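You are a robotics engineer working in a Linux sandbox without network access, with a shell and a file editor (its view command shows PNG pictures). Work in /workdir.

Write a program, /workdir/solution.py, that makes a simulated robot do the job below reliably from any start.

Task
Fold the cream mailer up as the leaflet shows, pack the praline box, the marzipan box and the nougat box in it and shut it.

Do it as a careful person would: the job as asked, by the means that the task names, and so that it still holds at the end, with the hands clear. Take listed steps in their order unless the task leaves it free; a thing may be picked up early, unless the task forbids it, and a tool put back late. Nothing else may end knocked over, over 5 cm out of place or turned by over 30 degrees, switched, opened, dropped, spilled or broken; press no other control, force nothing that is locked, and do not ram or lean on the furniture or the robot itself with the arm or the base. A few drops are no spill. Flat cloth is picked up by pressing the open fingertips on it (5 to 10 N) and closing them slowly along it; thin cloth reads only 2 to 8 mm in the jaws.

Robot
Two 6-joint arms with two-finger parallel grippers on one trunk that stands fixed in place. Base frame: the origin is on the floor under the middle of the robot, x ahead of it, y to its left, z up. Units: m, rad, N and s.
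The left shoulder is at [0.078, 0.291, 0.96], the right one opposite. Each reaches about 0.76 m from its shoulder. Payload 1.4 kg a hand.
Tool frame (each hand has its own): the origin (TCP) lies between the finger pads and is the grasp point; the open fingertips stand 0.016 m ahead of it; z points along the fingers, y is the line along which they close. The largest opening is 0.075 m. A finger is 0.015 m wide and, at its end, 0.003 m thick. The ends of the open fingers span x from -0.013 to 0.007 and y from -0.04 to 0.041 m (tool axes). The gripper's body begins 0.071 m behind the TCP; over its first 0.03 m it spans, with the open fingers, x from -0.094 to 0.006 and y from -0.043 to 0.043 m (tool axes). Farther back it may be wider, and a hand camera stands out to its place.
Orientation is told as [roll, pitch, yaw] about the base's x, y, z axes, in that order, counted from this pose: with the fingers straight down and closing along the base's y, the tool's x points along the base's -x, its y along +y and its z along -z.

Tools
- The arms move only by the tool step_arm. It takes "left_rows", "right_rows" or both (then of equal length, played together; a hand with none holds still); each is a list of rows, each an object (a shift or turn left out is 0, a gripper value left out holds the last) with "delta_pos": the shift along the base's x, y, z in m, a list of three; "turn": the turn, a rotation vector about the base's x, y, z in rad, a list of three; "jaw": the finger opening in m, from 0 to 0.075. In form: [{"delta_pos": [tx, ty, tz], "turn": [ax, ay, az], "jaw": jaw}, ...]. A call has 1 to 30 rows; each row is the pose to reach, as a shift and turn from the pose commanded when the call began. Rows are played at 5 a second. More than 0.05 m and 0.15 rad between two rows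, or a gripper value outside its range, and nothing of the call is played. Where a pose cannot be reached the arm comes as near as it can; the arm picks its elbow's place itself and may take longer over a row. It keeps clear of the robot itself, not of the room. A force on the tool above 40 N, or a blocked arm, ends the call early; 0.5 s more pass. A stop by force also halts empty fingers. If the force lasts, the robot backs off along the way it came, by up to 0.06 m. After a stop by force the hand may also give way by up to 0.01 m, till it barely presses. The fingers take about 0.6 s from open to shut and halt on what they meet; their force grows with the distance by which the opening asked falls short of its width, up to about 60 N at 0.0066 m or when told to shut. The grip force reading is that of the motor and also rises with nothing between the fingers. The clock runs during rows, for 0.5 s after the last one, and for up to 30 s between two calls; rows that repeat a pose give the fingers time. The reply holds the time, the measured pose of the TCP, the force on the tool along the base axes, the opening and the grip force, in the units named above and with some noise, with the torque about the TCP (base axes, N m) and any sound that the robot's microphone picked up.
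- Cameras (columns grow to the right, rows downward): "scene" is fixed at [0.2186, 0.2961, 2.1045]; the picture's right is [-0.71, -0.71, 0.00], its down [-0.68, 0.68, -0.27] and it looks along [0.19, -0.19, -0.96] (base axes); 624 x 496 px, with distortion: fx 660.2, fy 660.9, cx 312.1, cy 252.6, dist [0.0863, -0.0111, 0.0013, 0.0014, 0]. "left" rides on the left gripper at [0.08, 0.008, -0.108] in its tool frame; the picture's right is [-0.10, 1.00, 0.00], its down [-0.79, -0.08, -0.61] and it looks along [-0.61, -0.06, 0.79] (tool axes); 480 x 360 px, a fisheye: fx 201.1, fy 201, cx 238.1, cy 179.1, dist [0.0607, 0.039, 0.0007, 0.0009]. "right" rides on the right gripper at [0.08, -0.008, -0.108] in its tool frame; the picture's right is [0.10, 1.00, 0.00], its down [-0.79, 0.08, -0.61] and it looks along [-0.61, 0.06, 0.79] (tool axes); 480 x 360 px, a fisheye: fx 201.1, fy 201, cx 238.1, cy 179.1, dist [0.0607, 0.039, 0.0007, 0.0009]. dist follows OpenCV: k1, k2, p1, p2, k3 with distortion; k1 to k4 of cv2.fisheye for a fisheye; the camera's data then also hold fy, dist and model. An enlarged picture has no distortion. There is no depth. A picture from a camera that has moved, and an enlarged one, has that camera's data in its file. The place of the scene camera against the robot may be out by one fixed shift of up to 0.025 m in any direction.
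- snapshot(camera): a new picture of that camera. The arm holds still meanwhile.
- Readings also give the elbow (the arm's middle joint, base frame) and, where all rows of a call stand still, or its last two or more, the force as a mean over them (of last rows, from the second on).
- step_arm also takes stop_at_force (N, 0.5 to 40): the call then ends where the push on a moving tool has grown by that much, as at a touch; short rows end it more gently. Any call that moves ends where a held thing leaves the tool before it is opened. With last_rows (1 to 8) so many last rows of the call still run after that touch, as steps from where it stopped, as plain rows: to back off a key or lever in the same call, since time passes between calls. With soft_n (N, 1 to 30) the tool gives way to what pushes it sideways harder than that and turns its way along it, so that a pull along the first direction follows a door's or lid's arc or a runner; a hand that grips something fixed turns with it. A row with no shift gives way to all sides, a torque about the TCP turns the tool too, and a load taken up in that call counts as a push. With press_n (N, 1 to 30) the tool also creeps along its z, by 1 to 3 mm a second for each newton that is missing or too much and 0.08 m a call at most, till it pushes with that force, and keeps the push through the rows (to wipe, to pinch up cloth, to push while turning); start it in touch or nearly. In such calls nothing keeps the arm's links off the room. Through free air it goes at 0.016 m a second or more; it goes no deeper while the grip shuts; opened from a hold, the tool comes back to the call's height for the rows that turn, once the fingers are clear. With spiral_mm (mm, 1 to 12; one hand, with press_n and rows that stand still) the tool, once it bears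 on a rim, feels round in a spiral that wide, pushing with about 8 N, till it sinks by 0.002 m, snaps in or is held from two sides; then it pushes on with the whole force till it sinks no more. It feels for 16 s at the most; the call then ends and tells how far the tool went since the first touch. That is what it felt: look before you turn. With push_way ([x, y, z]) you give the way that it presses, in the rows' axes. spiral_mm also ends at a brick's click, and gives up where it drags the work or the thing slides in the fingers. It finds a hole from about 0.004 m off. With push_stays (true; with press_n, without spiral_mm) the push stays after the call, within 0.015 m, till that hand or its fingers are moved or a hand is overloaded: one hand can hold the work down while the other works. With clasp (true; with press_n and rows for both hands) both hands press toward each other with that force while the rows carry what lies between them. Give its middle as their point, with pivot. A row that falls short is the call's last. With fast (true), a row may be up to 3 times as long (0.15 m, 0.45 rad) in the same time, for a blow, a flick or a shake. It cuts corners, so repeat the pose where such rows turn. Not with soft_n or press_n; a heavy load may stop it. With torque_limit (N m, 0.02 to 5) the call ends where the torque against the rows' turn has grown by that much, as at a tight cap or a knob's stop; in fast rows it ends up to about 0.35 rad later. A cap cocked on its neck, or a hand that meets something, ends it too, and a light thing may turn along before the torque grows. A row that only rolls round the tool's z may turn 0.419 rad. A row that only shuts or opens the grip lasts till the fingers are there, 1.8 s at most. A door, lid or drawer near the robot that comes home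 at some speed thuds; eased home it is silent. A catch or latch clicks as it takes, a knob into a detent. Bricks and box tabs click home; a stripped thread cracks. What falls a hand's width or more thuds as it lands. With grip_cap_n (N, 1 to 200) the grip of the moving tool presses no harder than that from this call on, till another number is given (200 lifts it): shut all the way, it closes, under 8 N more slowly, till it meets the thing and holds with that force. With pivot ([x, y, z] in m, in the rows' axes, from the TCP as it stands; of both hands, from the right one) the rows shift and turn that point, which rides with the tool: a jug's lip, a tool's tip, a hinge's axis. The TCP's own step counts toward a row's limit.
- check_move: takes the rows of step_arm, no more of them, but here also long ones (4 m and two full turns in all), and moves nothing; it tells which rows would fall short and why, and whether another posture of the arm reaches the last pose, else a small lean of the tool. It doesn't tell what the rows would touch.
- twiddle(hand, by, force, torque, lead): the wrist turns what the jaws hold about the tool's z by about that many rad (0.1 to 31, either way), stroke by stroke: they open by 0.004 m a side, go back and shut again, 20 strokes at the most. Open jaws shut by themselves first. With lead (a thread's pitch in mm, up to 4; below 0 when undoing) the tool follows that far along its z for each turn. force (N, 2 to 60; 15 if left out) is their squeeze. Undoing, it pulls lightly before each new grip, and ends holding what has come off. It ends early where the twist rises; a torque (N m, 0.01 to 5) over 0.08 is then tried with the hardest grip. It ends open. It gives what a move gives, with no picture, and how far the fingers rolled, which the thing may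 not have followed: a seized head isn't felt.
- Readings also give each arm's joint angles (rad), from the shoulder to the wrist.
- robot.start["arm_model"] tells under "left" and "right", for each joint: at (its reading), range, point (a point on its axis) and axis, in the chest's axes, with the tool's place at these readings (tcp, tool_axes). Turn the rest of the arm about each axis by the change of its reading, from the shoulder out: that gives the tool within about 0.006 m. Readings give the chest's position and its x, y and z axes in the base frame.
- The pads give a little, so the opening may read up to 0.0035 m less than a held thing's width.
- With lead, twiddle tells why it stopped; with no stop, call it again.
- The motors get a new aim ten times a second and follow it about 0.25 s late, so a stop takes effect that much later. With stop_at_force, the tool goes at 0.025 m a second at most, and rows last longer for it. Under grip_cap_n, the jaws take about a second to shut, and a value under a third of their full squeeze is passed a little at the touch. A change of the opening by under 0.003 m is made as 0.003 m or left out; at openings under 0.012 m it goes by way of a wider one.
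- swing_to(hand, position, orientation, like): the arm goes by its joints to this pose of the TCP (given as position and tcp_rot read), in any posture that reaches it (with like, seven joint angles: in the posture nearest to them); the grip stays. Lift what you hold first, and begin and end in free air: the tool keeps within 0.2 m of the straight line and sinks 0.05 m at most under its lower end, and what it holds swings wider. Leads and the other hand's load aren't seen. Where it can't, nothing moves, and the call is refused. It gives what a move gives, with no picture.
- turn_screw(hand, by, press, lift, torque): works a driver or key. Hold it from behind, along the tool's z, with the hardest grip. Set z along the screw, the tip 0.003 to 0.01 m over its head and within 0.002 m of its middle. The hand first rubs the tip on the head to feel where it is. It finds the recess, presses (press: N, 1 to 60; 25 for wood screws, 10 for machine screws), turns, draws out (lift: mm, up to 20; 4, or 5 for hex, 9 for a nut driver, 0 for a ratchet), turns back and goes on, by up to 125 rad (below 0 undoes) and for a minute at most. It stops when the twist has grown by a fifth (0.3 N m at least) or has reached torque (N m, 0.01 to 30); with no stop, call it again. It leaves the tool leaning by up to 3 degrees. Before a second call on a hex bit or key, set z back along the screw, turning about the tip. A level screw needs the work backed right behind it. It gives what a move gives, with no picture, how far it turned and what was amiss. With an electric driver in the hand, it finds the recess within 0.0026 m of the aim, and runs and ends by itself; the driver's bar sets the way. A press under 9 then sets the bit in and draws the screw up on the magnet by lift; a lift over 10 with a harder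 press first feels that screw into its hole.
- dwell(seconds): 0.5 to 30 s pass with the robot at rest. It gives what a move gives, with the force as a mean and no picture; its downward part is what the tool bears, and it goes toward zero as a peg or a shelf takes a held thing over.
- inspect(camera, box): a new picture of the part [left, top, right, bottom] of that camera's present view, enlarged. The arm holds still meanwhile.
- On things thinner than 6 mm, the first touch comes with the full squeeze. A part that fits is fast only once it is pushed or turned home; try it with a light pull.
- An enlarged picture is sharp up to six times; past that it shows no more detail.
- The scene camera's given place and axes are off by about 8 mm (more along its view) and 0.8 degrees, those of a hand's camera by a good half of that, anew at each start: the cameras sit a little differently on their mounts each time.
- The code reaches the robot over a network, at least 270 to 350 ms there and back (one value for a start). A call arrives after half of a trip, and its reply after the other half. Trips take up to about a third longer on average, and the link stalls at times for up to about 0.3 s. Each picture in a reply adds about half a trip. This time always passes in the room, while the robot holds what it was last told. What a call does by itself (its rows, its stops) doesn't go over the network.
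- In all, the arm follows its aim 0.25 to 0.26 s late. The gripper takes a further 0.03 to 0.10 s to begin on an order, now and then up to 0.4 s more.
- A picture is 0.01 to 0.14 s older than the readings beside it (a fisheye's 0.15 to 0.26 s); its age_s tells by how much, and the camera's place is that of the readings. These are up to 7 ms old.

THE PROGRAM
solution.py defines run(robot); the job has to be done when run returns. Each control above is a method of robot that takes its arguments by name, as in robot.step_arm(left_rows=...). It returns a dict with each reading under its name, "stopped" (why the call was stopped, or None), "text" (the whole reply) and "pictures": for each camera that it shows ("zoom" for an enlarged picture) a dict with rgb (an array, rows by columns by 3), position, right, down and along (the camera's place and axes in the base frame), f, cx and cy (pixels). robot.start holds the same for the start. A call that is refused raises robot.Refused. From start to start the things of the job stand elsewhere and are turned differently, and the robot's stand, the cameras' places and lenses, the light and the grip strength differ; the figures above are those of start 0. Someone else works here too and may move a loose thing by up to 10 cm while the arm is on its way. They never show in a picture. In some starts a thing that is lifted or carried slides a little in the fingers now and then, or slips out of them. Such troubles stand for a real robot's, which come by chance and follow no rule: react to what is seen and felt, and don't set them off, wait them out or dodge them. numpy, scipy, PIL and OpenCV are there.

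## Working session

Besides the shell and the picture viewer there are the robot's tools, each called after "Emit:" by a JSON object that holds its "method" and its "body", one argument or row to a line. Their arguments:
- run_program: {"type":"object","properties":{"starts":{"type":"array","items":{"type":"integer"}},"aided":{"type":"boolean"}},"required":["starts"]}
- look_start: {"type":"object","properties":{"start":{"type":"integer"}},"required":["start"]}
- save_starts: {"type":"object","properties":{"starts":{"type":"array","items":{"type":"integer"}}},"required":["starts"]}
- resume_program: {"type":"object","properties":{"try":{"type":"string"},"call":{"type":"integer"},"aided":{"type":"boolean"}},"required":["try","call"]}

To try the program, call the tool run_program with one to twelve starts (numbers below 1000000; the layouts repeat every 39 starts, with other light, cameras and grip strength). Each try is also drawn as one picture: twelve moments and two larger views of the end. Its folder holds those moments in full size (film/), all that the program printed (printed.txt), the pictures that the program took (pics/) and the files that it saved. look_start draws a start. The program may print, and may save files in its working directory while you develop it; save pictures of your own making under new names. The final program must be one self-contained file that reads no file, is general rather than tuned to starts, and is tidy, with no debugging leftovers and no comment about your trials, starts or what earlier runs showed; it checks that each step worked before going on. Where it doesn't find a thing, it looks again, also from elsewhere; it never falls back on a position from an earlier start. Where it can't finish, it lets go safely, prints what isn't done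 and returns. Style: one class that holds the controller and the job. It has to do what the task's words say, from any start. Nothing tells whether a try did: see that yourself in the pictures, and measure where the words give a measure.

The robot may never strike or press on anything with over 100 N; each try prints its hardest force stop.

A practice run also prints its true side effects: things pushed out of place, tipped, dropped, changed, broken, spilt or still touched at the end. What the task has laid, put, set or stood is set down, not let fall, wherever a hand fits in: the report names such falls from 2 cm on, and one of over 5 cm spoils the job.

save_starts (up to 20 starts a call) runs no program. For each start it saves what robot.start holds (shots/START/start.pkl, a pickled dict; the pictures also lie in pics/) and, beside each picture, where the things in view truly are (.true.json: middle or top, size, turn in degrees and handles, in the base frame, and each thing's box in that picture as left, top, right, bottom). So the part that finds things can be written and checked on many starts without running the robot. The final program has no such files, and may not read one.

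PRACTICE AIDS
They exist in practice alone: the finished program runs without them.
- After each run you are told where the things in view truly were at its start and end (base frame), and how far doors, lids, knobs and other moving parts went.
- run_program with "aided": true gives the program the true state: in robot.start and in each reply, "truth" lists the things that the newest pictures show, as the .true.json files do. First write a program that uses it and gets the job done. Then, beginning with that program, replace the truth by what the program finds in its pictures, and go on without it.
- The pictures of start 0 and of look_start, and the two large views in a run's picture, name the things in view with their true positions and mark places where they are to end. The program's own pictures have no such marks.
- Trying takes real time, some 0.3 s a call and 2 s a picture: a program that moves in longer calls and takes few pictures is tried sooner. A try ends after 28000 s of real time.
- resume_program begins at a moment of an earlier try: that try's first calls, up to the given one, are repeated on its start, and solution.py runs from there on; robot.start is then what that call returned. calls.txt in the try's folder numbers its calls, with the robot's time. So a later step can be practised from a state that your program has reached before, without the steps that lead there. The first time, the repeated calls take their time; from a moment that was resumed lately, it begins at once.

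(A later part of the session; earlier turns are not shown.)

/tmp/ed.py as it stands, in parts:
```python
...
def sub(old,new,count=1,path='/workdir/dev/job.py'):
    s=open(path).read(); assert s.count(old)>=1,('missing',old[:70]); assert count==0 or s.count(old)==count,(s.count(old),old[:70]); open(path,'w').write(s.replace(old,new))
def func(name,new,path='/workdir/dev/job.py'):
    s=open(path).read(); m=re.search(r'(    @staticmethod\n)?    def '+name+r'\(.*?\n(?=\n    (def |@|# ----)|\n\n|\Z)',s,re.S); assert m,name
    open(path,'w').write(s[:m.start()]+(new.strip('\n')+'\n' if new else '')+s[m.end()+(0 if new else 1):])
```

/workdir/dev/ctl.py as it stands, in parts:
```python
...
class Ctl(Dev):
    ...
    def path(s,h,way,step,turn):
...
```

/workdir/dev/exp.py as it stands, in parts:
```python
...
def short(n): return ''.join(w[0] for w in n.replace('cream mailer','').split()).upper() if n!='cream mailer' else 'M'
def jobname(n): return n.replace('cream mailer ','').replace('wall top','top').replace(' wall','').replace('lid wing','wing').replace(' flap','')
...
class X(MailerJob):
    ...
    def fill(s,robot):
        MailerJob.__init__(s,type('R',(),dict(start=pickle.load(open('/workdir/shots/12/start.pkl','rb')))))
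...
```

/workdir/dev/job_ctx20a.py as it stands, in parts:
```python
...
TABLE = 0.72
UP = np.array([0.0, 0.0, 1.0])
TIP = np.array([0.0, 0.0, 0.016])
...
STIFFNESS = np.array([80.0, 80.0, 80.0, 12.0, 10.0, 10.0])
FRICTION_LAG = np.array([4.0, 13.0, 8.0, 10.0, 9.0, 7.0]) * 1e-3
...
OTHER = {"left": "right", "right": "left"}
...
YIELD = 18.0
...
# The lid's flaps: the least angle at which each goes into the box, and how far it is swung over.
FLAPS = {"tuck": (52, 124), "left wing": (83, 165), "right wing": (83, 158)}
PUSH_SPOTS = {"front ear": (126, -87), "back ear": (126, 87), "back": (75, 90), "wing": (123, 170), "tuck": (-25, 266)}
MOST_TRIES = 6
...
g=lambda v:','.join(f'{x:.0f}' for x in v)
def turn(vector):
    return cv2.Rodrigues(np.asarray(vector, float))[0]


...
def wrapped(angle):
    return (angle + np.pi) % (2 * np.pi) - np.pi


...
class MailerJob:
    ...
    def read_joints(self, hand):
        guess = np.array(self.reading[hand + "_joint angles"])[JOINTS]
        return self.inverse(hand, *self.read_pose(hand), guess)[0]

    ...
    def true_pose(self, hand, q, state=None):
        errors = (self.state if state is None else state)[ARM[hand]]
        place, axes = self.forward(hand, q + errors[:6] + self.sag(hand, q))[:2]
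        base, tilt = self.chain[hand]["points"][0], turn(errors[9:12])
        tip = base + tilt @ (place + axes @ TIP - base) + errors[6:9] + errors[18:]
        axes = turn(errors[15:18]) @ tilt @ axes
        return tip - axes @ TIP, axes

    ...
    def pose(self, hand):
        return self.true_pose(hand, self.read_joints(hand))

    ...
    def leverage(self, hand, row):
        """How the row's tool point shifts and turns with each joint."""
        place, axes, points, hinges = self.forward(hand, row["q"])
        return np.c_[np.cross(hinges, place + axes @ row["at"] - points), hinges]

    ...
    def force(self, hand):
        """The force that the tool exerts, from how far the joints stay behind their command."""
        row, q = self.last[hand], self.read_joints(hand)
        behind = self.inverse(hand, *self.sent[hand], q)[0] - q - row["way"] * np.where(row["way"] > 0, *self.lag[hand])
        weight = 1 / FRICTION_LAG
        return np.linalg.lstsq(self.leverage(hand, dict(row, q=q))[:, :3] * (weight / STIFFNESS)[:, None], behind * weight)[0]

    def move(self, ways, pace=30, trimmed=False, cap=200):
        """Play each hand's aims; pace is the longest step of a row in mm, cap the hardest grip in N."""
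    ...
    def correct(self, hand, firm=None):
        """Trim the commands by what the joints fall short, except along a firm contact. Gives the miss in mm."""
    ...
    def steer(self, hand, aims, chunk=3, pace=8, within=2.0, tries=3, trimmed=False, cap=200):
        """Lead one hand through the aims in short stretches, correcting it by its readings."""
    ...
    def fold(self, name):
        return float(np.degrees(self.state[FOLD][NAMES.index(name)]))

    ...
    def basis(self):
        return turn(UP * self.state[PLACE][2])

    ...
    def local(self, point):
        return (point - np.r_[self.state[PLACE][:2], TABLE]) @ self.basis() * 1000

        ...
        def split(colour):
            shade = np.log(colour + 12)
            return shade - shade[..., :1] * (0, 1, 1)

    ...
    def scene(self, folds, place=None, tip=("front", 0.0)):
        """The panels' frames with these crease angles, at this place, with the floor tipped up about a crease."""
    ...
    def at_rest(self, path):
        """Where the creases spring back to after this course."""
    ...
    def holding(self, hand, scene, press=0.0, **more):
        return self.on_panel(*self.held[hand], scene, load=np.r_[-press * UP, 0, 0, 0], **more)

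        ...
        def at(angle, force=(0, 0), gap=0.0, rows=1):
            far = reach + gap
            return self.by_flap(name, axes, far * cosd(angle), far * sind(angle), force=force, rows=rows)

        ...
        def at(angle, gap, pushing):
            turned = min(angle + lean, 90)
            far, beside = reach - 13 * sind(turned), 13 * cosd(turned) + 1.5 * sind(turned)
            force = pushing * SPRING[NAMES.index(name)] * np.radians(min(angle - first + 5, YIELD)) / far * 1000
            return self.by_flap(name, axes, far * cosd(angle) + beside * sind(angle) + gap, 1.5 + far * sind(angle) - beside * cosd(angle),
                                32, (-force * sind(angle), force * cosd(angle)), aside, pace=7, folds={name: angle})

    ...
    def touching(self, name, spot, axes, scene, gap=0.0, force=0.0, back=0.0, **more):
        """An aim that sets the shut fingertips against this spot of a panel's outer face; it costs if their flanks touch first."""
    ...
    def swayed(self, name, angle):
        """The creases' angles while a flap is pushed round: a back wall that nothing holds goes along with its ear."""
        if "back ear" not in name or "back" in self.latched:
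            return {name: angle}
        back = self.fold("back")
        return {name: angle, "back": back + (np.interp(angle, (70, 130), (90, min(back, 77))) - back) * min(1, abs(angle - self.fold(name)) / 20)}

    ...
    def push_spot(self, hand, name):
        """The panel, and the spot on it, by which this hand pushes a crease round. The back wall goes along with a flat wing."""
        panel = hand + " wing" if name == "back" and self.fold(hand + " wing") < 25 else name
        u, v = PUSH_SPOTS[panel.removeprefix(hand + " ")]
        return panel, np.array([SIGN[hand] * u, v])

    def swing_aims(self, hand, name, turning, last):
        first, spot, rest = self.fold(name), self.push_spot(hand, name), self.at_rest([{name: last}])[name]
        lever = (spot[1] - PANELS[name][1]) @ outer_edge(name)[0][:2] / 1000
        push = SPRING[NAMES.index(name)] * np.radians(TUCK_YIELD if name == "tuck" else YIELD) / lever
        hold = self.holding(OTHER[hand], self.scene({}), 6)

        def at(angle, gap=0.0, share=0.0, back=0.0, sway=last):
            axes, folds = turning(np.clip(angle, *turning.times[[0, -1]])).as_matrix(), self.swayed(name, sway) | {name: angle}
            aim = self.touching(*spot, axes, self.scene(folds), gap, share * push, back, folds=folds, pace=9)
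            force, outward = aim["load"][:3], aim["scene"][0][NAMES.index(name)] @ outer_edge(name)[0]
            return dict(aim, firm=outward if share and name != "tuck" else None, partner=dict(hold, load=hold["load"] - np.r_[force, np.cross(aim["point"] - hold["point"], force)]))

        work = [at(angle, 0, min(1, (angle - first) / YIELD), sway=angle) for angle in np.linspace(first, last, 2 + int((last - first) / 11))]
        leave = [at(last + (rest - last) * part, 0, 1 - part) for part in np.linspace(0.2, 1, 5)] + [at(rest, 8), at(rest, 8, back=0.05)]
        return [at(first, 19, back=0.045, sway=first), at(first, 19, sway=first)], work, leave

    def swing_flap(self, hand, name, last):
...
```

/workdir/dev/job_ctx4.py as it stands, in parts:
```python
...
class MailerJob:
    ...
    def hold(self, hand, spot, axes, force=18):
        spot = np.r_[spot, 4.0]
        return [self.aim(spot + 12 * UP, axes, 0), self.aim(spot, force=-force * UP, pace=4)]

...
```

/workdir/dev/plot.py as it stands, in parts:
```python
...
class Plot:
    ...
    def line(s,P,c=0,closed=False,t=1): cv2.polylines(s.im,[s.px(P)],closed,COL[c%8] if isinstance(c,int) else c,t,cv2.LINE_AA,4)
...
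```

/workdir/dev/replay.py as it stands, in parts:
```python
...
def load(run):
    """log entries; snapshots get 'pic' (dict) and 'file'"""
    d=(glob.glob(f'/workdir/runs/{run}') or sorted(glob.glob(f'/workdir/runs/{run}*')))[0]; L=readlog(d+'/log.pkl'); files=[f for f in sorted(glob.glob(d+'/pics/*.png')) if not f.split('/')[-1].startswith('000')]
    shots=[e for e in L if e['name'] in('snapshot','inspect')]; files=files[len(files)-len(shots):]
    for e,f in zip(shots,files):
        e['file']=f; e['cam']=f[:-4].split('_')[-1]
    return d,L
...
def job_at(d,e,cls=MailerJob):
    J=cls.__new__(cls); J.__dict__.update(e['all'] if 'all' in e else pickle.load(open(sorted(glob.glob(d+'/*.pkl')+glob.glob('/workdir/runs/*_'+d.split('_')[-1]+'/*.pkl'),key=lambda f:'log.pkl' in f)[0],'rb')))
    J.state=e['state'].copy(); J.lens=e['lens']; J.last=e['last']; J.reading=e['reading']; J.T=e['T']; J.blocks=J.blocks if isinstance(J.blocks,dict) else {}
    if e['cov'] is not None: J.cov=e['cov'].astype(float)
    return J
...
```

View /tmp/m.png

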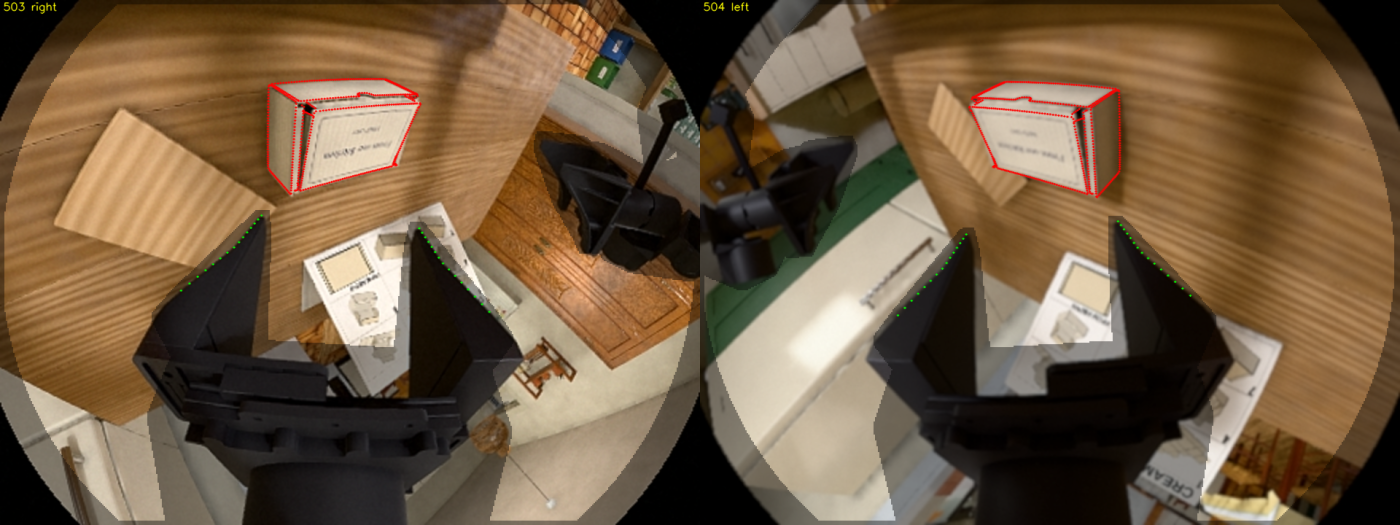

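```bash
cd /workdir && export OMP_NUM_THREADS=1; cat > dev/swings.py <<'E'
import sys; sys.path.insert(0,'/workdir/dev')
from replay import *
run=sys.argv[1]; what=sys.argv[2]
for s in sys.argv[3:]:
    d,L=load(f'{run}_start{s}'); J=None; line=''; old=None
    for e in L:
        tag=e['tag']
        if not(what in tag and 'turning' in tag) or e['name']!='step_arm': continue
        hand=tag.split()[2]; ear=tag[12:-3]
        if tag!=old: line+=f"\n{s} {short(ear)} #{e['call']}:"; old=tag
        if np.linalg.norm(e['last'][hand]['load'])<0.1: continue
        if J is None: J=job_at(d,e) if False else X.__new__(X); J.fill(None)
        J.__dict__.update(e['all']); J.reading=e['reply']
        p,R=J.pose(hand); pd,Rd=J.true_pose(hand,J.last[hand]['q']); er=(p+R@TIP-pd-Rd@TIP)@J.basis()*1000
        T={jobname(t['name']):t.get('now') for t in e['T'].values()}
        line+=f" [{J.fold(ear):.0f}>{T[ear]:.0f} B{T['back']:.0f} e{g(er)} F{np.linalg.norm(J.force(hand)[:2]):.1f}]"
    print(line[1:])
E
python3 dev/swings.py 069 back 0 9 28 5 7 33 15 12 19 37 | cut -c1-260
```

```text
0 RBE #159: [-6>3 B89 e1,-2,-3 F0.8] [38>33 B94 e-1,3,1 F1.0] [81>53 B93 e7,20,5 F4.1] [124>40 B94 e17,28,4 F8.4] [156>61 B87 e23,25,1 F9.0] [156>61 B87 e23,25,1 F7.8] [156>61 B87 e22,26,-2 F7.2] [156>60 B88 e22,24,-3 F7.2]
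9 RBE #188: [-6>4 B90 e-1,-6,-3 F0.9] [37>31 B94 e-1,5,2 F1.0] [81>54 B93 e6,21,6 F4.6] [124>45 B94 e19,32,3 F10.4] [156>62 B88 e24,29,2 F10.3] [156>62 B88 e23,29,1 F9.1] [156>61 B89 e23,27,-1 F9.1] [156>59 B93 e22,23,-4 F9.3]
28 RBE #168: [-6>-5 B93 e-2,-2,11 F1.3] [37>37 B94 e-1,4,1 F1.2] [80>37 B94 e7,31,8 F5.1] [124>73 B86 e18,30,9 F5.3] [156>102 B80 e31,14,-5 F5.7] [156>102 B80 e31,12,-9 F6.4]
5 RBE #202: [-8>-4 B90 e-0,-1,-2 F0.6] [36>34 B93 e0,-0,1 F0.9] [80>77 B93 e2,3,1 F1.4] [123>129 B81 e-2,-0,2 F1.8] [156>156 B81 e3,-4,-4 F1.1] [156>165 B81 e-1,1,0 F0.7]
5 LBE #263: [-8>-7 B90 e2,-1,0 F0.8] [36>38 B90 e0,1,1 F1.2] [79>80 B90 e-0,3,0 F1.0] [123>126 B90 e1,2,3 F0.6] [156>157 B90 e-3,2,-1 F1.5]
7 RBE #162: [-7>2 B90 e-1,-4,-4 F1.3] [37>33 B94 e-1,3,1 F1.1] [80>54 B93 e7,20,5 F4.2] [123>134 B81 e-10,-0,9 F1.4] [156>154 B81 e-1,-5,-1 F1.7] [156>160 B81 e-2,-2,1 F1.3]
7 LBE #220: [-7>1 B88 e-0,-2,-3 F0.9] [37>40 B88 e1,2,1 F1.0] [80>83 B88 e1,2,1 F1.1] [123>126 B89 e1,2,4 F1.4] [156>158 B89 e-2,4,2 F1.6] [156>158 B89 e-2,3,0 F0.7]
33 RBE #200: [-7>-2 B90 e-1,-1,2 F1.1] [37>31 B94 e0,3,1 F1.1] [80>75 B93 e2,5,2 F1.7] [123>131 B80 e-4,0,2 F0.4] [156>164 B80 e-0,1,1 F0.5]
33 LBE #262: [-12>-7 B89 e-3,-3,-2 F0.6] [30>27 B89 e-2,4,-1 F1.4] [72>73 B89 e-0,2,-1 F1.2] [114>116 B89 e1,1,2 F0.9] [156>159 B89 e-1,3,1 F0.4] [156>159 B89 e-1,3,1 F0.8]
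15 RBE #191: [-5>6 B90 e-1,-6,-5 F1.0] [38>30 B92 e-1,5,3 F0.9] [81>65 B93 e4,14,3 F2.5] [124>136 B80 e-4,7,7 F0.3] [156>162 B80 e-0,-1,0 F0.5]
15 LBE #253: [-6>-9 B89 e-4,2,7 F0.6] [37>32 B89 e-4,2,-0 F1.1] [80>79 B89 e-1,-0,0 F0.8] [124>124 B89 e0,-0,1 F1.0] [156>158 B89 e-1,0,-0 F0.4]
12 RBE #166: [-4>3 B85 e-1,-3,-2 F1.4] [39>35 B89 e0,3,1 F1.2] [81>88 B90 e-1,1,2 F1.3] [124>134 B80 e-0,0,-1 F0.2] [156>168 B80 e0,3,1 F0.4] [156>168 B80 e0,3,1 F0.3] [156>168 B80 e-0,2,1 F0.6] [156>168 B80 e-0,2,1 F0.7]
12 LBE #228: [-6>0 B90 e-0,-5,-2 F0.4] [37>34 B90 e0,4,-3 F0.9] [81>78 B90 e0,4,2 F1.2] [124>127 B90 e2,3,2 F0.5] [156>157 B90 e-2,2,2 F0.6] [156>158 B90 e-1,2,1 F0.3]
19 RBE #170: [-5>-1 B88 e-0,-1,1 F1.0] [38>33 B94 e-1,3,2 F0.8] [81>78 B93 e0,7,4 F1.4] [124>127 B80 e-1,1,2 F0.9] [156>159 B80 e3,-1,-3 F1.3] [156>161 B80 e2,1,-2 F1.1]
19 LBE #233: [-7>-4 B89 e1,-2,-0 F1.0] [37>35 B89 e-1,2,0 F1.0] [80>81 B89 e-0,1,2 F0.9] [123>126 B89 e0,1,1 F0.6] [156>160 B89 e-1,2,2 F1.1] [156>160 B89 e-1,2,1 F1.4]
37 RBE #158: [-6>6 B90 e1,-7,-3 F1.0] [37>33 B92 e2,1,-1 F1.3] [80>79 B93 e2,-1,-0 F2.0] [124>128 B80 e-1,-2,-1 F1.6] [156>165 B80 e-1,1,2 F2.1] [156>165 B80 e-1,0,1 F1.8]
37 LBE #217: [-9>-2 B90 e-0,-5,-1 F0.4] [35>32 B90 e-0,3,-5 F0.9] [79>79 B90 e0,2,2 F1.4] [123>128 B90 e3,1,3 F1.1] [156>159 B90 e-2,2,2 F1.4]
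```

```bash
cd /workdir && export OMP_NUM_THREADS=1; cat > dev/laid.py <<'E'
import sys; sys.path.insert(0,'/workdir/dev')
from replay import *
import glob
for f in sorted(glob.glob(f'/workdir/runs/{sys.argv[1]}_start*')):
    d,L=load(f.split('/')[-1]); seen=set(); o=f.split('start')[-1]+':'
    for i,e in enumerate(L):
        for n in e['all'].get('laid',set())-seen:
            seen.add(n); T=L[min(i+3,len(L)-1)]['T']
            if not T: continue
            m=T['cream mailer']; R=turn(UP*np.radians(m['yaw'])); t=T[n]; p=(np.array(t['centre'])-np.r_[m['centre'][:2],TABLE])@R*1000
            o+=f" {n[:3]} {g(p)} y{wrapped(2*np.radians(t['yaw']-m['yaw']))/2*57.3:.0f} |"
    if seen: print(o)
E
python3 dev/laid.py 069; python3 dev/laid.py 068; grep -h "^[a-z]* box (" runs/069_start*/out.txt | sort | uniq -c
```

```text
12: pra -47,8,12 y3 | mar 0,5,11 y0 | nou 39,8,11 y1 |
15: pra -48,5,12 y8 | mar 4,8,11 y0 | nou 47,5,11 y-2 |
33: pra -52,9,12 y2 | mar -7,14,11 y-1 | nou 46,6,11 y-3 |
5: pra -46,5,12 y3 | mar 5,6,11 y0 | nou 46,-3,11 y-7 |
7: pra -49,11,12 y2 | mar -5,12,11 y-1 | nou 45,8,11 y-3 |
```

```bash
cd /workdir && export OMP_NUM_THREADS=1; grep -ho "[a-z]* box (.*" runs/069_start*/out.txt | sort | uniq -c; cat > dev/laid2.py <<'E'
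import sys; sys.path.insert(0,'/workdir/dev')
from replay import *
import glob
J=X.__new__(X); J.fill(None)
for f in sorted(glob.glob(f'/workdir/runs/{sys.argv[1]}_start*')):
    d,L=load(f.split('/')[-1]); seen=set()
    for i,e in enumerate(L):
        for n in e['all'].get('laid',set())-seen:
            seen.add(n); o=f.split('start')[-1]+' '+n[:3]
            for k in (i-2,i-1,i):
                T=L[k]['T']; J.__dict__.update(L[k]['all']); J.reading=L[k]['reply']
                m=T['cream mailer']; R=turn(UP*np.radians(m['yaw'])); t=T[n]; p=(np.array(t['centre'])-np.r_[m['centre'][:2],TABLE])@R*1000
                P,A=J.pose('right'); Pd,Ad=J.true_pose('right',J.last['right']['q'])
                if k<i: o+=f" | aim {g(J.local(Pd+Ad@TIP))} tip {g(J.local(P+A@TIP))}"
                o+=f" box {g(p)} y{wrapped(2*np.radians(t['yaw']-m['yaw']))/2*57.3:.0f} t{t.get('tilt')} w{J.reading['right_width']*1000:.0f}"
            print(o)
E
python3 dev/laid2.py 069
```

```text
      1 marzipan box (180, 27, 0, 0) (0, 24)
      7 marzipan box (180, 27, 0, 0) (0, 27)
      4 nougat box (180, 27, 0, 0) (-12, 27)
      4 nougat box (204, 27, 0, 0) (-12, 27)
      1 praline box (0, 34, -16, 0) (9, 34)
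      1 praline box (180, 20, -24, 0) (9, 20)
      1 praline box (180, 27, -24, 0) (9, 24)
      1 praline box (180, 27, -24, 0) (9, 27)
      7 praline box (180, 27, 0, 0) (9, 24)
      1 praline box (180, 27, 0, 0) (9, 27)
      1 praline box (180, 34, 0, 0) (9, 34)
      1 praline box (192, 20, 0, 12) (9, 27)
12 pra | aim -40,2,36 tip -37,1,33 box -40,3,32 y3 t8 w39 | aim -42,4,14 tip -43,5,19 box -46,7,19 y3 t9 w39 box -47,8,12 y3 t0 w45
12 mar | aim 8,2,32 tip 8,3,31 box 6,2,30 y0 t0 w39 | aim 2,4,10 tip -1,4,15 box -2,6,15 y0 t1 w39 box 0,5,11 y0 t0 w45
12 nou | aim 48,2,36 tip 52,-1,32 box 49,-0,33 y-2 t12 w36 | aim 44,4,14 tip 39,6,27 box 38,8,29 y-3 t10 w36 box 39,8,11 y1 t0 w43
15 pra | aim -40,2,36 tip -41,3,36 box -44,1,35 y9 t24 w42 | aim -42,4,14 tip -45,6,21 box -48,5,20 y9 t24 w42 box -48,5,12 y8 t0 w45
15 mar | aim 8,2,34 tip 9,2,35 box 9,5,35 y0 t3 w39 | aim 2,4,12 tip 1,4,16 box 3,9,16 y0 t3 w39 box 4,8,11 y0 t0 w45
15 nou | aim 48,2,36 tip 48,2,36 box 46,2,38 y-2 t12 w37 | aim 44,4,14 tip 46,3,18 box 46,5,20 y-2 t12 w37 box 47,5,11 y-2 t0 w43
33 pra | aim -40,2,37 tip -41,2,34 box -43,3,35 y2 t9 w40 | aim -42,4,15 tip -48,8,34 box -51,9,35 y2 t10 w40 box -52,9,12 y2 t0 w46
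33 mar | aim 8,2,32 tip 10,2,28 box 7,4,24 y0 t1 w39 | aim 2,4,10 tip -6,9,30 box -7,15,26 y-1 t2 w39 box -7,14,11 y-1 t0 w45
33 nou | aim 48,2,36 tip 48,2,35 box 46,2,34 y-3 t12 w37 | aim 44,4,14 tip 46,3,16 box 45,6,15 y-4 t12 w36 box 46,6,11 y-3 t0 w42
5 pra | aim -40,2,36 tip -39,2,30 box -39,0,32 y2 t8 w40 | aim -42,4,14 tip -45,6,33 box -45,5,35 y2 t10 w40 box -46,5,12 y3 t0 w45
5 mar | aim 8,2,33 tip 9,1,31 box 9,2,31 y0 t0 w39 | aim 2,4,11 tip -3,6,18 box -1,8,18 y-1 t1 w39 box 5,6,11 y0 t0 w45
5 nou | aim 48,2,36 tip 47,3,36 box 44,-3,39 y-7 t11 w38 | aim 44,4,14 tip 45,1,20 box 44,-3,24 y-7 t11 w38 box 46,-3,11 y-7 t0 w43
7 pra | aim -40,2,37 tip -39,3,33 box -40,5,31 y2 t9 w39 | aim -42,4,15 tip -48,8,28 box -48,11,25 y2 t10 w39 box -49,11,12 y2 t0 w46
7 mar | aim 8,2,33 tip 10,2,27 box 8,5,27 y1 t0 w39 | aim 2,4,11 tip -4,6,29 box -4,11,30 y-1 t2 w39 box -5,12,11 y-1 t0 w46
7 nou | aim 48,2,36 tip 48,1,37 box 46,2,35 y-3 t12 w36 | aim 44,4,14 tip 44,5,18 box 44,8,15 y-3 t12 w36 box 45,8,11 y-3 t0 w43
```

```bash
cd /workdir && export OMP_NUM_THREADS=1; sed -n '205,215p;1005,1164p;1227,1238p' dev/job.py; cat dev/dryall.py | head -90
```

```text
def make_cuboid():
    """Points along the edges of a cube of half size one: place, direction along the edge, and the two faces that meet there."""
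    eye = np.eye(3)
    found = [(a * eye[k - 1] + b * eye[k - 2] + part * eye[k], eye[k], a * eye[k - 1], b * eye[k - 2])
             for k, count in enumerate((8, 14, 3)) for a, b in product((1, -1), repeat=2) for part in np.linspace(-1, 1, count + 2)[1:-1]]
    return np.moveaxis(found, 1, 0)


PANELS = make_panels()
CUBOID = make_cuboid()
NAMES = list(PANELS)
    def scene(self, folds, place=None, tip=("front", 0.0)):
        """The panels' frames with these crease angles, at this place, with the floor tipped up about a crease."""
        state = self.state.copy()
        state[PLACE] = state[PLACE] if place is None else place
        for name, angle in folds.items():
            state[FOLD][NAMES.index(name)] = np.radians(angle)
        (rots, shifts), k = self.frames(state), NAMES.index(tip[0])
        hinge, rot = rots[0] @ HINGES[k] + shifts[0], turn(-np.radians(tip[1]) * rots[0] @ AXES[k])
        return rot @ rots, hinge + (shifts - hinge) @ rot.T

    def body(self, hand, q, jaw):
        """Points on the hand and the forearm, and round the wrist those that only the other arm has to keep off."""
        place, axes = self.true_pose(hand, q)
        joints = self.forward(hand, q)[2]
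        centres = np.r_[np.linspace(joints[2], joints[3], 6), joints[4:]]
        return np.r_[place + (HAND + jaw * HAND_SIDE) @ axes.T, (centres[:, None] + 0.042 * BALL).reshape(-1, 3),
                     joints[4] + 0.058 * BALL.repeat(2, 0)]

    def sent_body(self, hand, aim):
        """The arm's points as it is commanded at this aim. That is what the robot keeps the other arm off."""
        row = dict(aim, q=self.joints_at(hand, aim))
        return self.body(hand, row["q"] + self.give(hand, row), aim["jaw"])

    def obstacle(self, hand):
        return cKDTree(self.body(hand, self.last[hand]["q"], self.last[hand]["jaw"]))

    def room(self, points, scene, touch, other, least=-np.inf):
        """The least spare distance in mm, up to a roomy one. touch tells, by panel, how much of the fingers may meet it."""
        (rots, shifts), reach = scene, FROM_TIP[:len(points)]
        spare = min(ROOMY, (points[reach >= touch.get("table", 0), 2].min() - TABLE) * 1000 - 4)
        if other is not None and spare >= least:
            spare = min(spare, other.query(points[::2], eps=0.1, distance_upper_bound=(22 + ROOMY) / 1000)[0].min() * 1000 - 22)
        if spare < least:
            return spare
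        heights = points @ rots[:, :, 2].T - (shifts * rots[:, :, 2]).sum(1)
        near, panel = np.nonzero((np.abs(heights) < (5 + ROOMY) / 1000) & (reach[:, None] >= [touch.get(name, 0) for name in NAMES]))
        local = np.einsum("ni,nij->nj", points[near] - shifts[panel], rots[panel])
        spare = np.hypot(look_up(GAPS, local, panel) / 2, local[:, 2] * 1000).min(initial=spare + 5) - 5
        low, high = points.min(0) - 0.025, points.max(0) + 0.025
        for name, (centre, yaw, half) in self.blocks.items():
            extent = np.abs(frame := turn(UP * yaw)) @ half
            if (centre + extent > low).all() and (centre - extent < high).all():
                beyond = np.abs(frame.T @ (points[reach >= touch.get(name, 0)] - centre).T) - half[:, None]
                spare = min(spare, beyond.max(0).min() * 1000 - (3 if name in TREATS else 8))
        return spare

    def slack(self, hand, q):
        """How far the joints are from their stops, on a scale like that of the room."""
        limits = self.chain[hand]["limits"]
        stops = np.minimum(q - limits[:, 0], limits[:, 1] - q) - (0.1, 0.1, 0.2, 0.08, 0.15, 0.08)
        return min(70 * stops.min(), self.own_room(hand, q))

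    def own_room(self, hand, q):
        """The spare distance in mm between the hand and its own upper arm."""
        if q[2] < 2.1:
            return ROOMY
        place, axes, joints, _ = self.forward(hand, q)
        upper = np.r_[np.linspace(joints[0] - 0.05 * UP, joints[1], 5), np.linspace(joints[1], joints[2], 10)]
        return cKDTree(upper).query(place + HAND[::3] @ axes.T)[0].min() * 1000 - 54

    def rehearse(self, hand, aims, other=None, least=0.0):
        """The spare room at each aim, up to the first that cannot be taken, and the arm's points there."""
        q, spares, bodies, least, before = self.chain[hand]["rest"], [], [], max(least, 0) - self.daring, None
        for aim in aims:
            place = aim["point"] - aim["axes"] @ aim["at"]
            glove = place + (HAND + aim["jaw"] * HAND_SIDE) @ aim["axes"].T
            if aim["axes"][2, 2] > 0.35 or self.room(glove, aim["scene"], aim.get("touch", {}), other, least) < least:
                break
            q, possible = self.joints_for(hand, place, aim["axes"], q)
            if not possible or self.slack(hand, q) < -self.daring:
                break
            points = self.body(hand, q, aim["jaw"])
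            steps = [points]
            if aim["scene"] is before:
                steps += list(np.linspace(bodies[-1], points, 2 + int(np.abs(points - bodies[-1]).max() / 0.011))[1:-1])
            spare, before = min(self.room(step, aim["scene"], aim.get("touch", {}), other) for step in steps), aim["scene"]
            if spare < -self.daring:
                break
            spares.append(min(spare, self.slack(hand, q)))
            bodies.append(points)
        return spares, bodies

    def insist(self, plan, *given):
        """Make a plan that was found possible before, with a little less room to spare if need be."""
        daring = self.daring
        try:
            return plan(*given)
        except Setback:
            self.daring = 4.0
            return plan(*given)
        finally:
            self.daring = daring

    def go_to(self, hand, aim):
        """Bring the hand to the aim through free air, by the shortest way that is clear."""
        def detours(axes):
            return [np.zeros(3), 0.06 * UP, -0.06 * axes[:, 2], 0.13 * UP, 0.08 * UP - 0.09 * axes[:, 2], np.array([0, -0.08 * SIGN[hand], 0.025])]

        place, axes = self.true_pose(hand, self.last[hand]["q"])
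        scene, other, best = self.scene({}), self.obstacle(OTHER[hand]), (np.inf, [dict(aim, swing=True)])
        middle = (place + aim["point"]) / 2
        vias = [None] + [np.array([middle[0] + x, middle[1] - SIGN[hand] * y, TABLE + z]) for x, y, z in VIAS]
        for via, (rise, fall) in product(vias, sorted(product(detours(axes), detours(aim["axes"])), key=np.linalg.norm)):
            if best[0] < 3 or via is not None and np.linalg.norm([rise, fall]) > 0.1:
                continue
            way = [dict(point=place + axes @ TIP + rise)] * bool(rise.any())
            way += [] if via is None else [dict(point=via, axes=self.leant(hand, via), swing=True)]
            way += [dict(aim, point=aim["point"] + fall, swing=True)] + [aim] * bool(fall.any())
            try:
                rows = self.plan(hand, way, 30)
            except Setback:
                continue
            joints, cost = np.concatenate([np.linspace(a["q"], b["q"], 3)[1:] for a, b in zip(rows, rows[1:])]), 0.01 * len(rows)
            for i, q in enumerate(joints):
                wanted = min(1.5 * i, 1.5 * (len(joints) - 1 - i), 9)
                room = self.room(self.body(hand, q, rows[1 + i // 2]["jaw"]), scene, aim.get("touch", {}) if wanted < 9 else {}, other)
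                if self.carried and hand == "right":
                    place_now, axes_now = self.true_pose(hand, q)
                    room = min(room, self.room(place_now + self.cargo @ axes_now.T, scene, {}, other))
                cost += max(0, wanted - min(room, self.own_room(hand, q)))
                if cost > best[0]:
                    break
            else:
                best = (cost, way)
        if best[0] > 40: print('  tight way', hand, round(best[0], 0))
        if best[0] > 150:
            raise Setback(f"the {hand} hand finds no free way")
        self.travel({hand: [dict(aim, pace=20 if self.carried else 30) for aim in best[1]]})

    def get_to(self, hand, aim):
        """Go to the aim if there is one; gives whether the hand has come there."""
        try:
            if aim:
                self.go_to(hand, aim)
        except Setback:
            return False
        return bool(aim)

    def vantage(self, hand, target, far, ahead, aside, spin=0):
        """An aim from which the open hand looks at the target from so far off, back and outward by about these angles, or None."""
        across, scene = unit(np.cross(target - self.chain[hand]["points"][0], UP)), self.scene({})
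        for lean, squint in sorted(product((0, 8, -8, 16, -16, 24, -24, 32, 40), (0, 12, 24, 34)), key=lambda way: np.hypot(way[0], way[1] / 2)):
            line, axes = (turn(across * np.radians(lean)) @ turn(np.radians([SIGN[hand] * angle, -ahead, 0]))
                          @ turn(UP * np.radians(SIGN[hand] * spin)) @ DOWNWARD for angle in (aside, max(aside - squint, 0)))
            aim = dict(point=target - far * line[:, 2], axes=axes, at=TIP, jaw=0.075, scene=scene)
            if aim["point"][2] > TABLE + 0.08 and sum(self.rehearse(hand, [aim], self.obstacle(OTHER[hand]))[0]) > 8:
                return aim
        return None

    def park(self, hand, first=0):
        """Stand off to the hand's own side, with the camera on the mailer."""
        rots, shifts = self.scene({})
        middle = ((rots[EDGE_PANEL] @ EDGE_POINT[..., None])[..., 0] + shifts[EDGE_PANEL]).mean(0)
        for way in (PARKS * 2)[first:]:
            if self.get_to(hand, self.vantage(hand, middle, *way)):
                return
        raise Setback(f"the {hand} hand finds no place to look from")

    # ---- keeping track of things ----

    def take_bearings(self, view):
        """Refine the estimate on a picture of the flat blank, however far off the arm's errors still put it."""
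        view["place"], view["axes"] = self.camera_pose(view, self.state)
        (score, place), before, start = self.search_blank(view, self.state[PLACE]), (self.state.copy(), self.cov.copy()), self.state.copy()
        if score > 0.1:
            start[PLACE] = place
        fit = self.track([view], (16, 10, 6, 4, 2.5, 2), start)
        print(f'{score:.2f}/{fit:.2f}', end=' ')
        if fit < 0.5:
            self.state, self.cov = before
        return fit >= 0.5

import sys; sys.path.insert(0,'/workdir/dev')
from dry import *
import cProfile, pstats
"""dryall.py START [step-number] [check] [prof]"""
start=int(sys.argv[1]); F=install(start,'check' in sys.argv); os.makedirs('/tmp/dry',exist_ok=True); os.chdir('/tmp/dry')
job.MOST_TRIES=1
if 'v' in sys.argv: verbose()
J=X(F); t0=time.process_time(); n=0
def note(s,d):
    global n; n+=1
    pickle.dump({k:v for k,v in s.__dict__.items() if k!='robot'},open(f'/tmp/dry/s{start}_{n}.pkl','wb'))
    print(f"== {n} {d} sim {F.clock:.0f} cpu {time.process_time()-t0:.0f} at {g(s.state[PLACE]*[1000,1000,57.3])}",flush=True)
X.note=note
if len(sys.argv)>2 and sys.argv[2].isdigit(): J.__dict__.update(pickle.load(open(f'/tmp/dry/s{start}_{sys.argv[2]}.pkl','rb'))); n=int(sys.argv[2])-1
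else: J.survey()
pr=cProfile.Profile()
if 'prof' in sys.argv: pr.enable()
print('LEFT:',J.work(),f'sim {F.clock:.0f} cpu {time.process_time()-t0:.0f}')
if 'prof' in sys.argv: pr.disable(); pstats.Stats(pr).strip_dirs().sort_stats('cumtime').print_stats(32)
```

```bash
cd /workdir && export OMP_NUM_THREADS=1
cat > /tmp/e1.py <<'E'
import sys; sys.path.insert(0,'/workdir/dev')
from ed import *
func('correct','''    def correct(self, hand, firm=None, moving=False):
        """Trim the commands by what the joints fall short, except along a firm contact. Gives the miss in mm.

        A joint that has gone too far, and is not one of those moving on, is drawn back through its friction instead."""
        row = self.last[hand]
        short, lever = row["q"] - self.read_joints(hand), self.leverage(hand, row)[:, :3]
        if firm is not None:
            torque = lever @ firm
            short -= torque / STIFFNESS * (torque @ short) / (torque @ (torque / STIFFNESS))
        back = (np.sign(short) * row["way"] < 0.9) & np.logical_not(moving)
        matters = np.abs(short) * np.maximum(np.linalg.norm(lever, axis=1), 0.1) > 0.0015
        self.last[hand] = dict(row, way=np.where(back & matters, np.sign(short), row["way"]))
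        trim = self.trim[hand] + short - back * np.clip(short, -FRICTION_LAG, FRICTION_LAG)
        self.trim[hand] = np.clip(trim, -3 / STIFFNESS - 0.01, 3 / STIFFNESS + 0.01)
        return np.linalg.norm(short @ lever) * 1000
''')
func('steer','''    def steer(self, hand, aims, chunk=3, pace=8, within=2.0, tries=3, trimmed=False, cap=200, astray=np.inf):
        """Lead one hand through the aims in short stretches, correcting it by its readings. Gives the aims that it got through.

        Where it is astray by so many mm it is corrected before it goes on, and it gives up where that does not help."""
        for first in range(0, len(aims), chunk):
            stretch, onward, before = aims[first:first + chunk], first + chunk < len(aims), self.last[hand]["q"]
            partner = {OTHER[hand]: [aim["partner"] for aim in stretch]} if "partner" in stretch[0] else {}
            self.move({hand: stretch} | partner, pace, trimmed or first > 0, cap)
            moving = onward & ((self.last[hand]["q"] - before) * self.last[hand]["way"] > 0.012)
            miss = self.correct(hand, stretch[-1].get("firm"), moving)
            for _ in range(min(tries, 2) if onward else tries):
                if miss < (astray if onward else within):
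                    break
                self.move({hand: [dict(stretch[-1], swing=False, rows=1)]}, pace, True, cap)
                miss = self.correct(hand, stretch[-1].get("firm"))
            if miss > 1.7 * astray:
                return aims[:first]
        return aims
''')
sub('''PUSH_SPOTS = {"front ear": (126, -87), "back ear": (126, 87),''','''PUSH_SPOTS = {"front ear": (126, -87), "back ear": (126, 78),''')
sub('''FLAPS = {"tuck": (52, 124), "left wing": (83, 165), "right wing": (83, 158)}''','''FLAPS = {"tuck": (52, 124), "left wing": (83, 162), "right wing": (83, 154)}''')
sub('''            aim = self.touching(*spot, axes, self.scene(folds), gap, share * push, back, folds=folds, pace=9)
''','''            drag = np.interp(angle, (30, 45, 65, 85), (0, 0.7, 0.7, 0)) * scrapes
            aim = self.touching(*spot, axes, self.scene(folds), gap, share * (push + drag), back, folds=folds, pace=9)
''')
sub('''firm=outward if share and name != "tuck" else None, partner=dict(hold, load=hold["load"] - np.r_[force, np.cross(aim["point"] - hold["point"], force)]))''','''firm=outward if share and name != "tuck" and not scrapes else None,
                        partner=dict(hold, load=hold["load"] - np.r_[force, np.cross(aim["point"] - hold["point"], force)]))''')
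sub('''        hold = self.holding(OTHER[hand], self.scene({}), 6)

''','''        hold, scrapes = self.holding(OTHER[hand], self.scene({}), 6), len(self.swayed(name, last)) > 1

''')
sub('''    def swing_aims(self, hand, name, turning, last):
        first, spot, rest = self.fold(name), self.push_spot(hand, name), self.at_rest([{name: last}])[name]
''','''    def swing_aims(self, hand, name, turning, last):
        """Aims that come up to a flap, aims that push it round, and a function for those that leave it from a given angle."""
        first, spot = self.fold(name), self.push_spot(hand, name)
''')
sub('''        work = [at(angle, 0, min(1, (angle - first) / YIELD), sway=angle) for angle in np.linspace(first, last, 2 + int((last - first) / 11))]
        leave = [at(last + (rest - last) * part, 0, 1 - part) for part in np.linspace(0.2, 1, 5)] + [at(rest, 8), at(rest, 8, back=0.05)]
        return [at(first, 19, back=0.045, sway=first), at(first, 19, sway=first)], work, leave
''','''        def leave(peak):
            rest = max(first, self.at_rest([{name: peak}])[name])
            eased = [at(peak + (rest - peak) * part, 0, 1 - part, sway=peak) for part in np.linspace(0.2, 1, 5)]
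            return eased + [at(rest, 8, back=back, sway=peak) for back in (0, 0.05)]

        work = [at(angle, 0, min(1, (angle - first) / YIELD), sway=angle) for angle in np.linspace(first, last, 2 + int((last - first) / 11))]
        return [at(first, 19, back=0.045, sway=first), at(first, 19, sway=first)], work, leave
''')
E
sed -n '1,40p' dev/ed.py
```

```text
import re
def sub(old,new,count=1,path='/workdir/dev/job.py'):
    s=open(path).read(); assert s.count(old)>=1,('missing',old[:70]); assert count==0 or s.count(old)==count,(s.count(old),old[:70]); open(path,'w').write(s.replace(old,new))
def func(name,new,path='/workdir/dev/job.py'):
    s=open(path).read(); m=re.search(r'(    @staticmethod\n)?    def '+name+r'\(.*?\n(?=\n    (def |@|# ----)|\n\n|\Z)',s,re.S); assert m,name
    open(path,'w').write(s[:m.start()]+(new.strip('\n')+'\n' if new else '')+s[m.end()+(0 if new else 1):])
```

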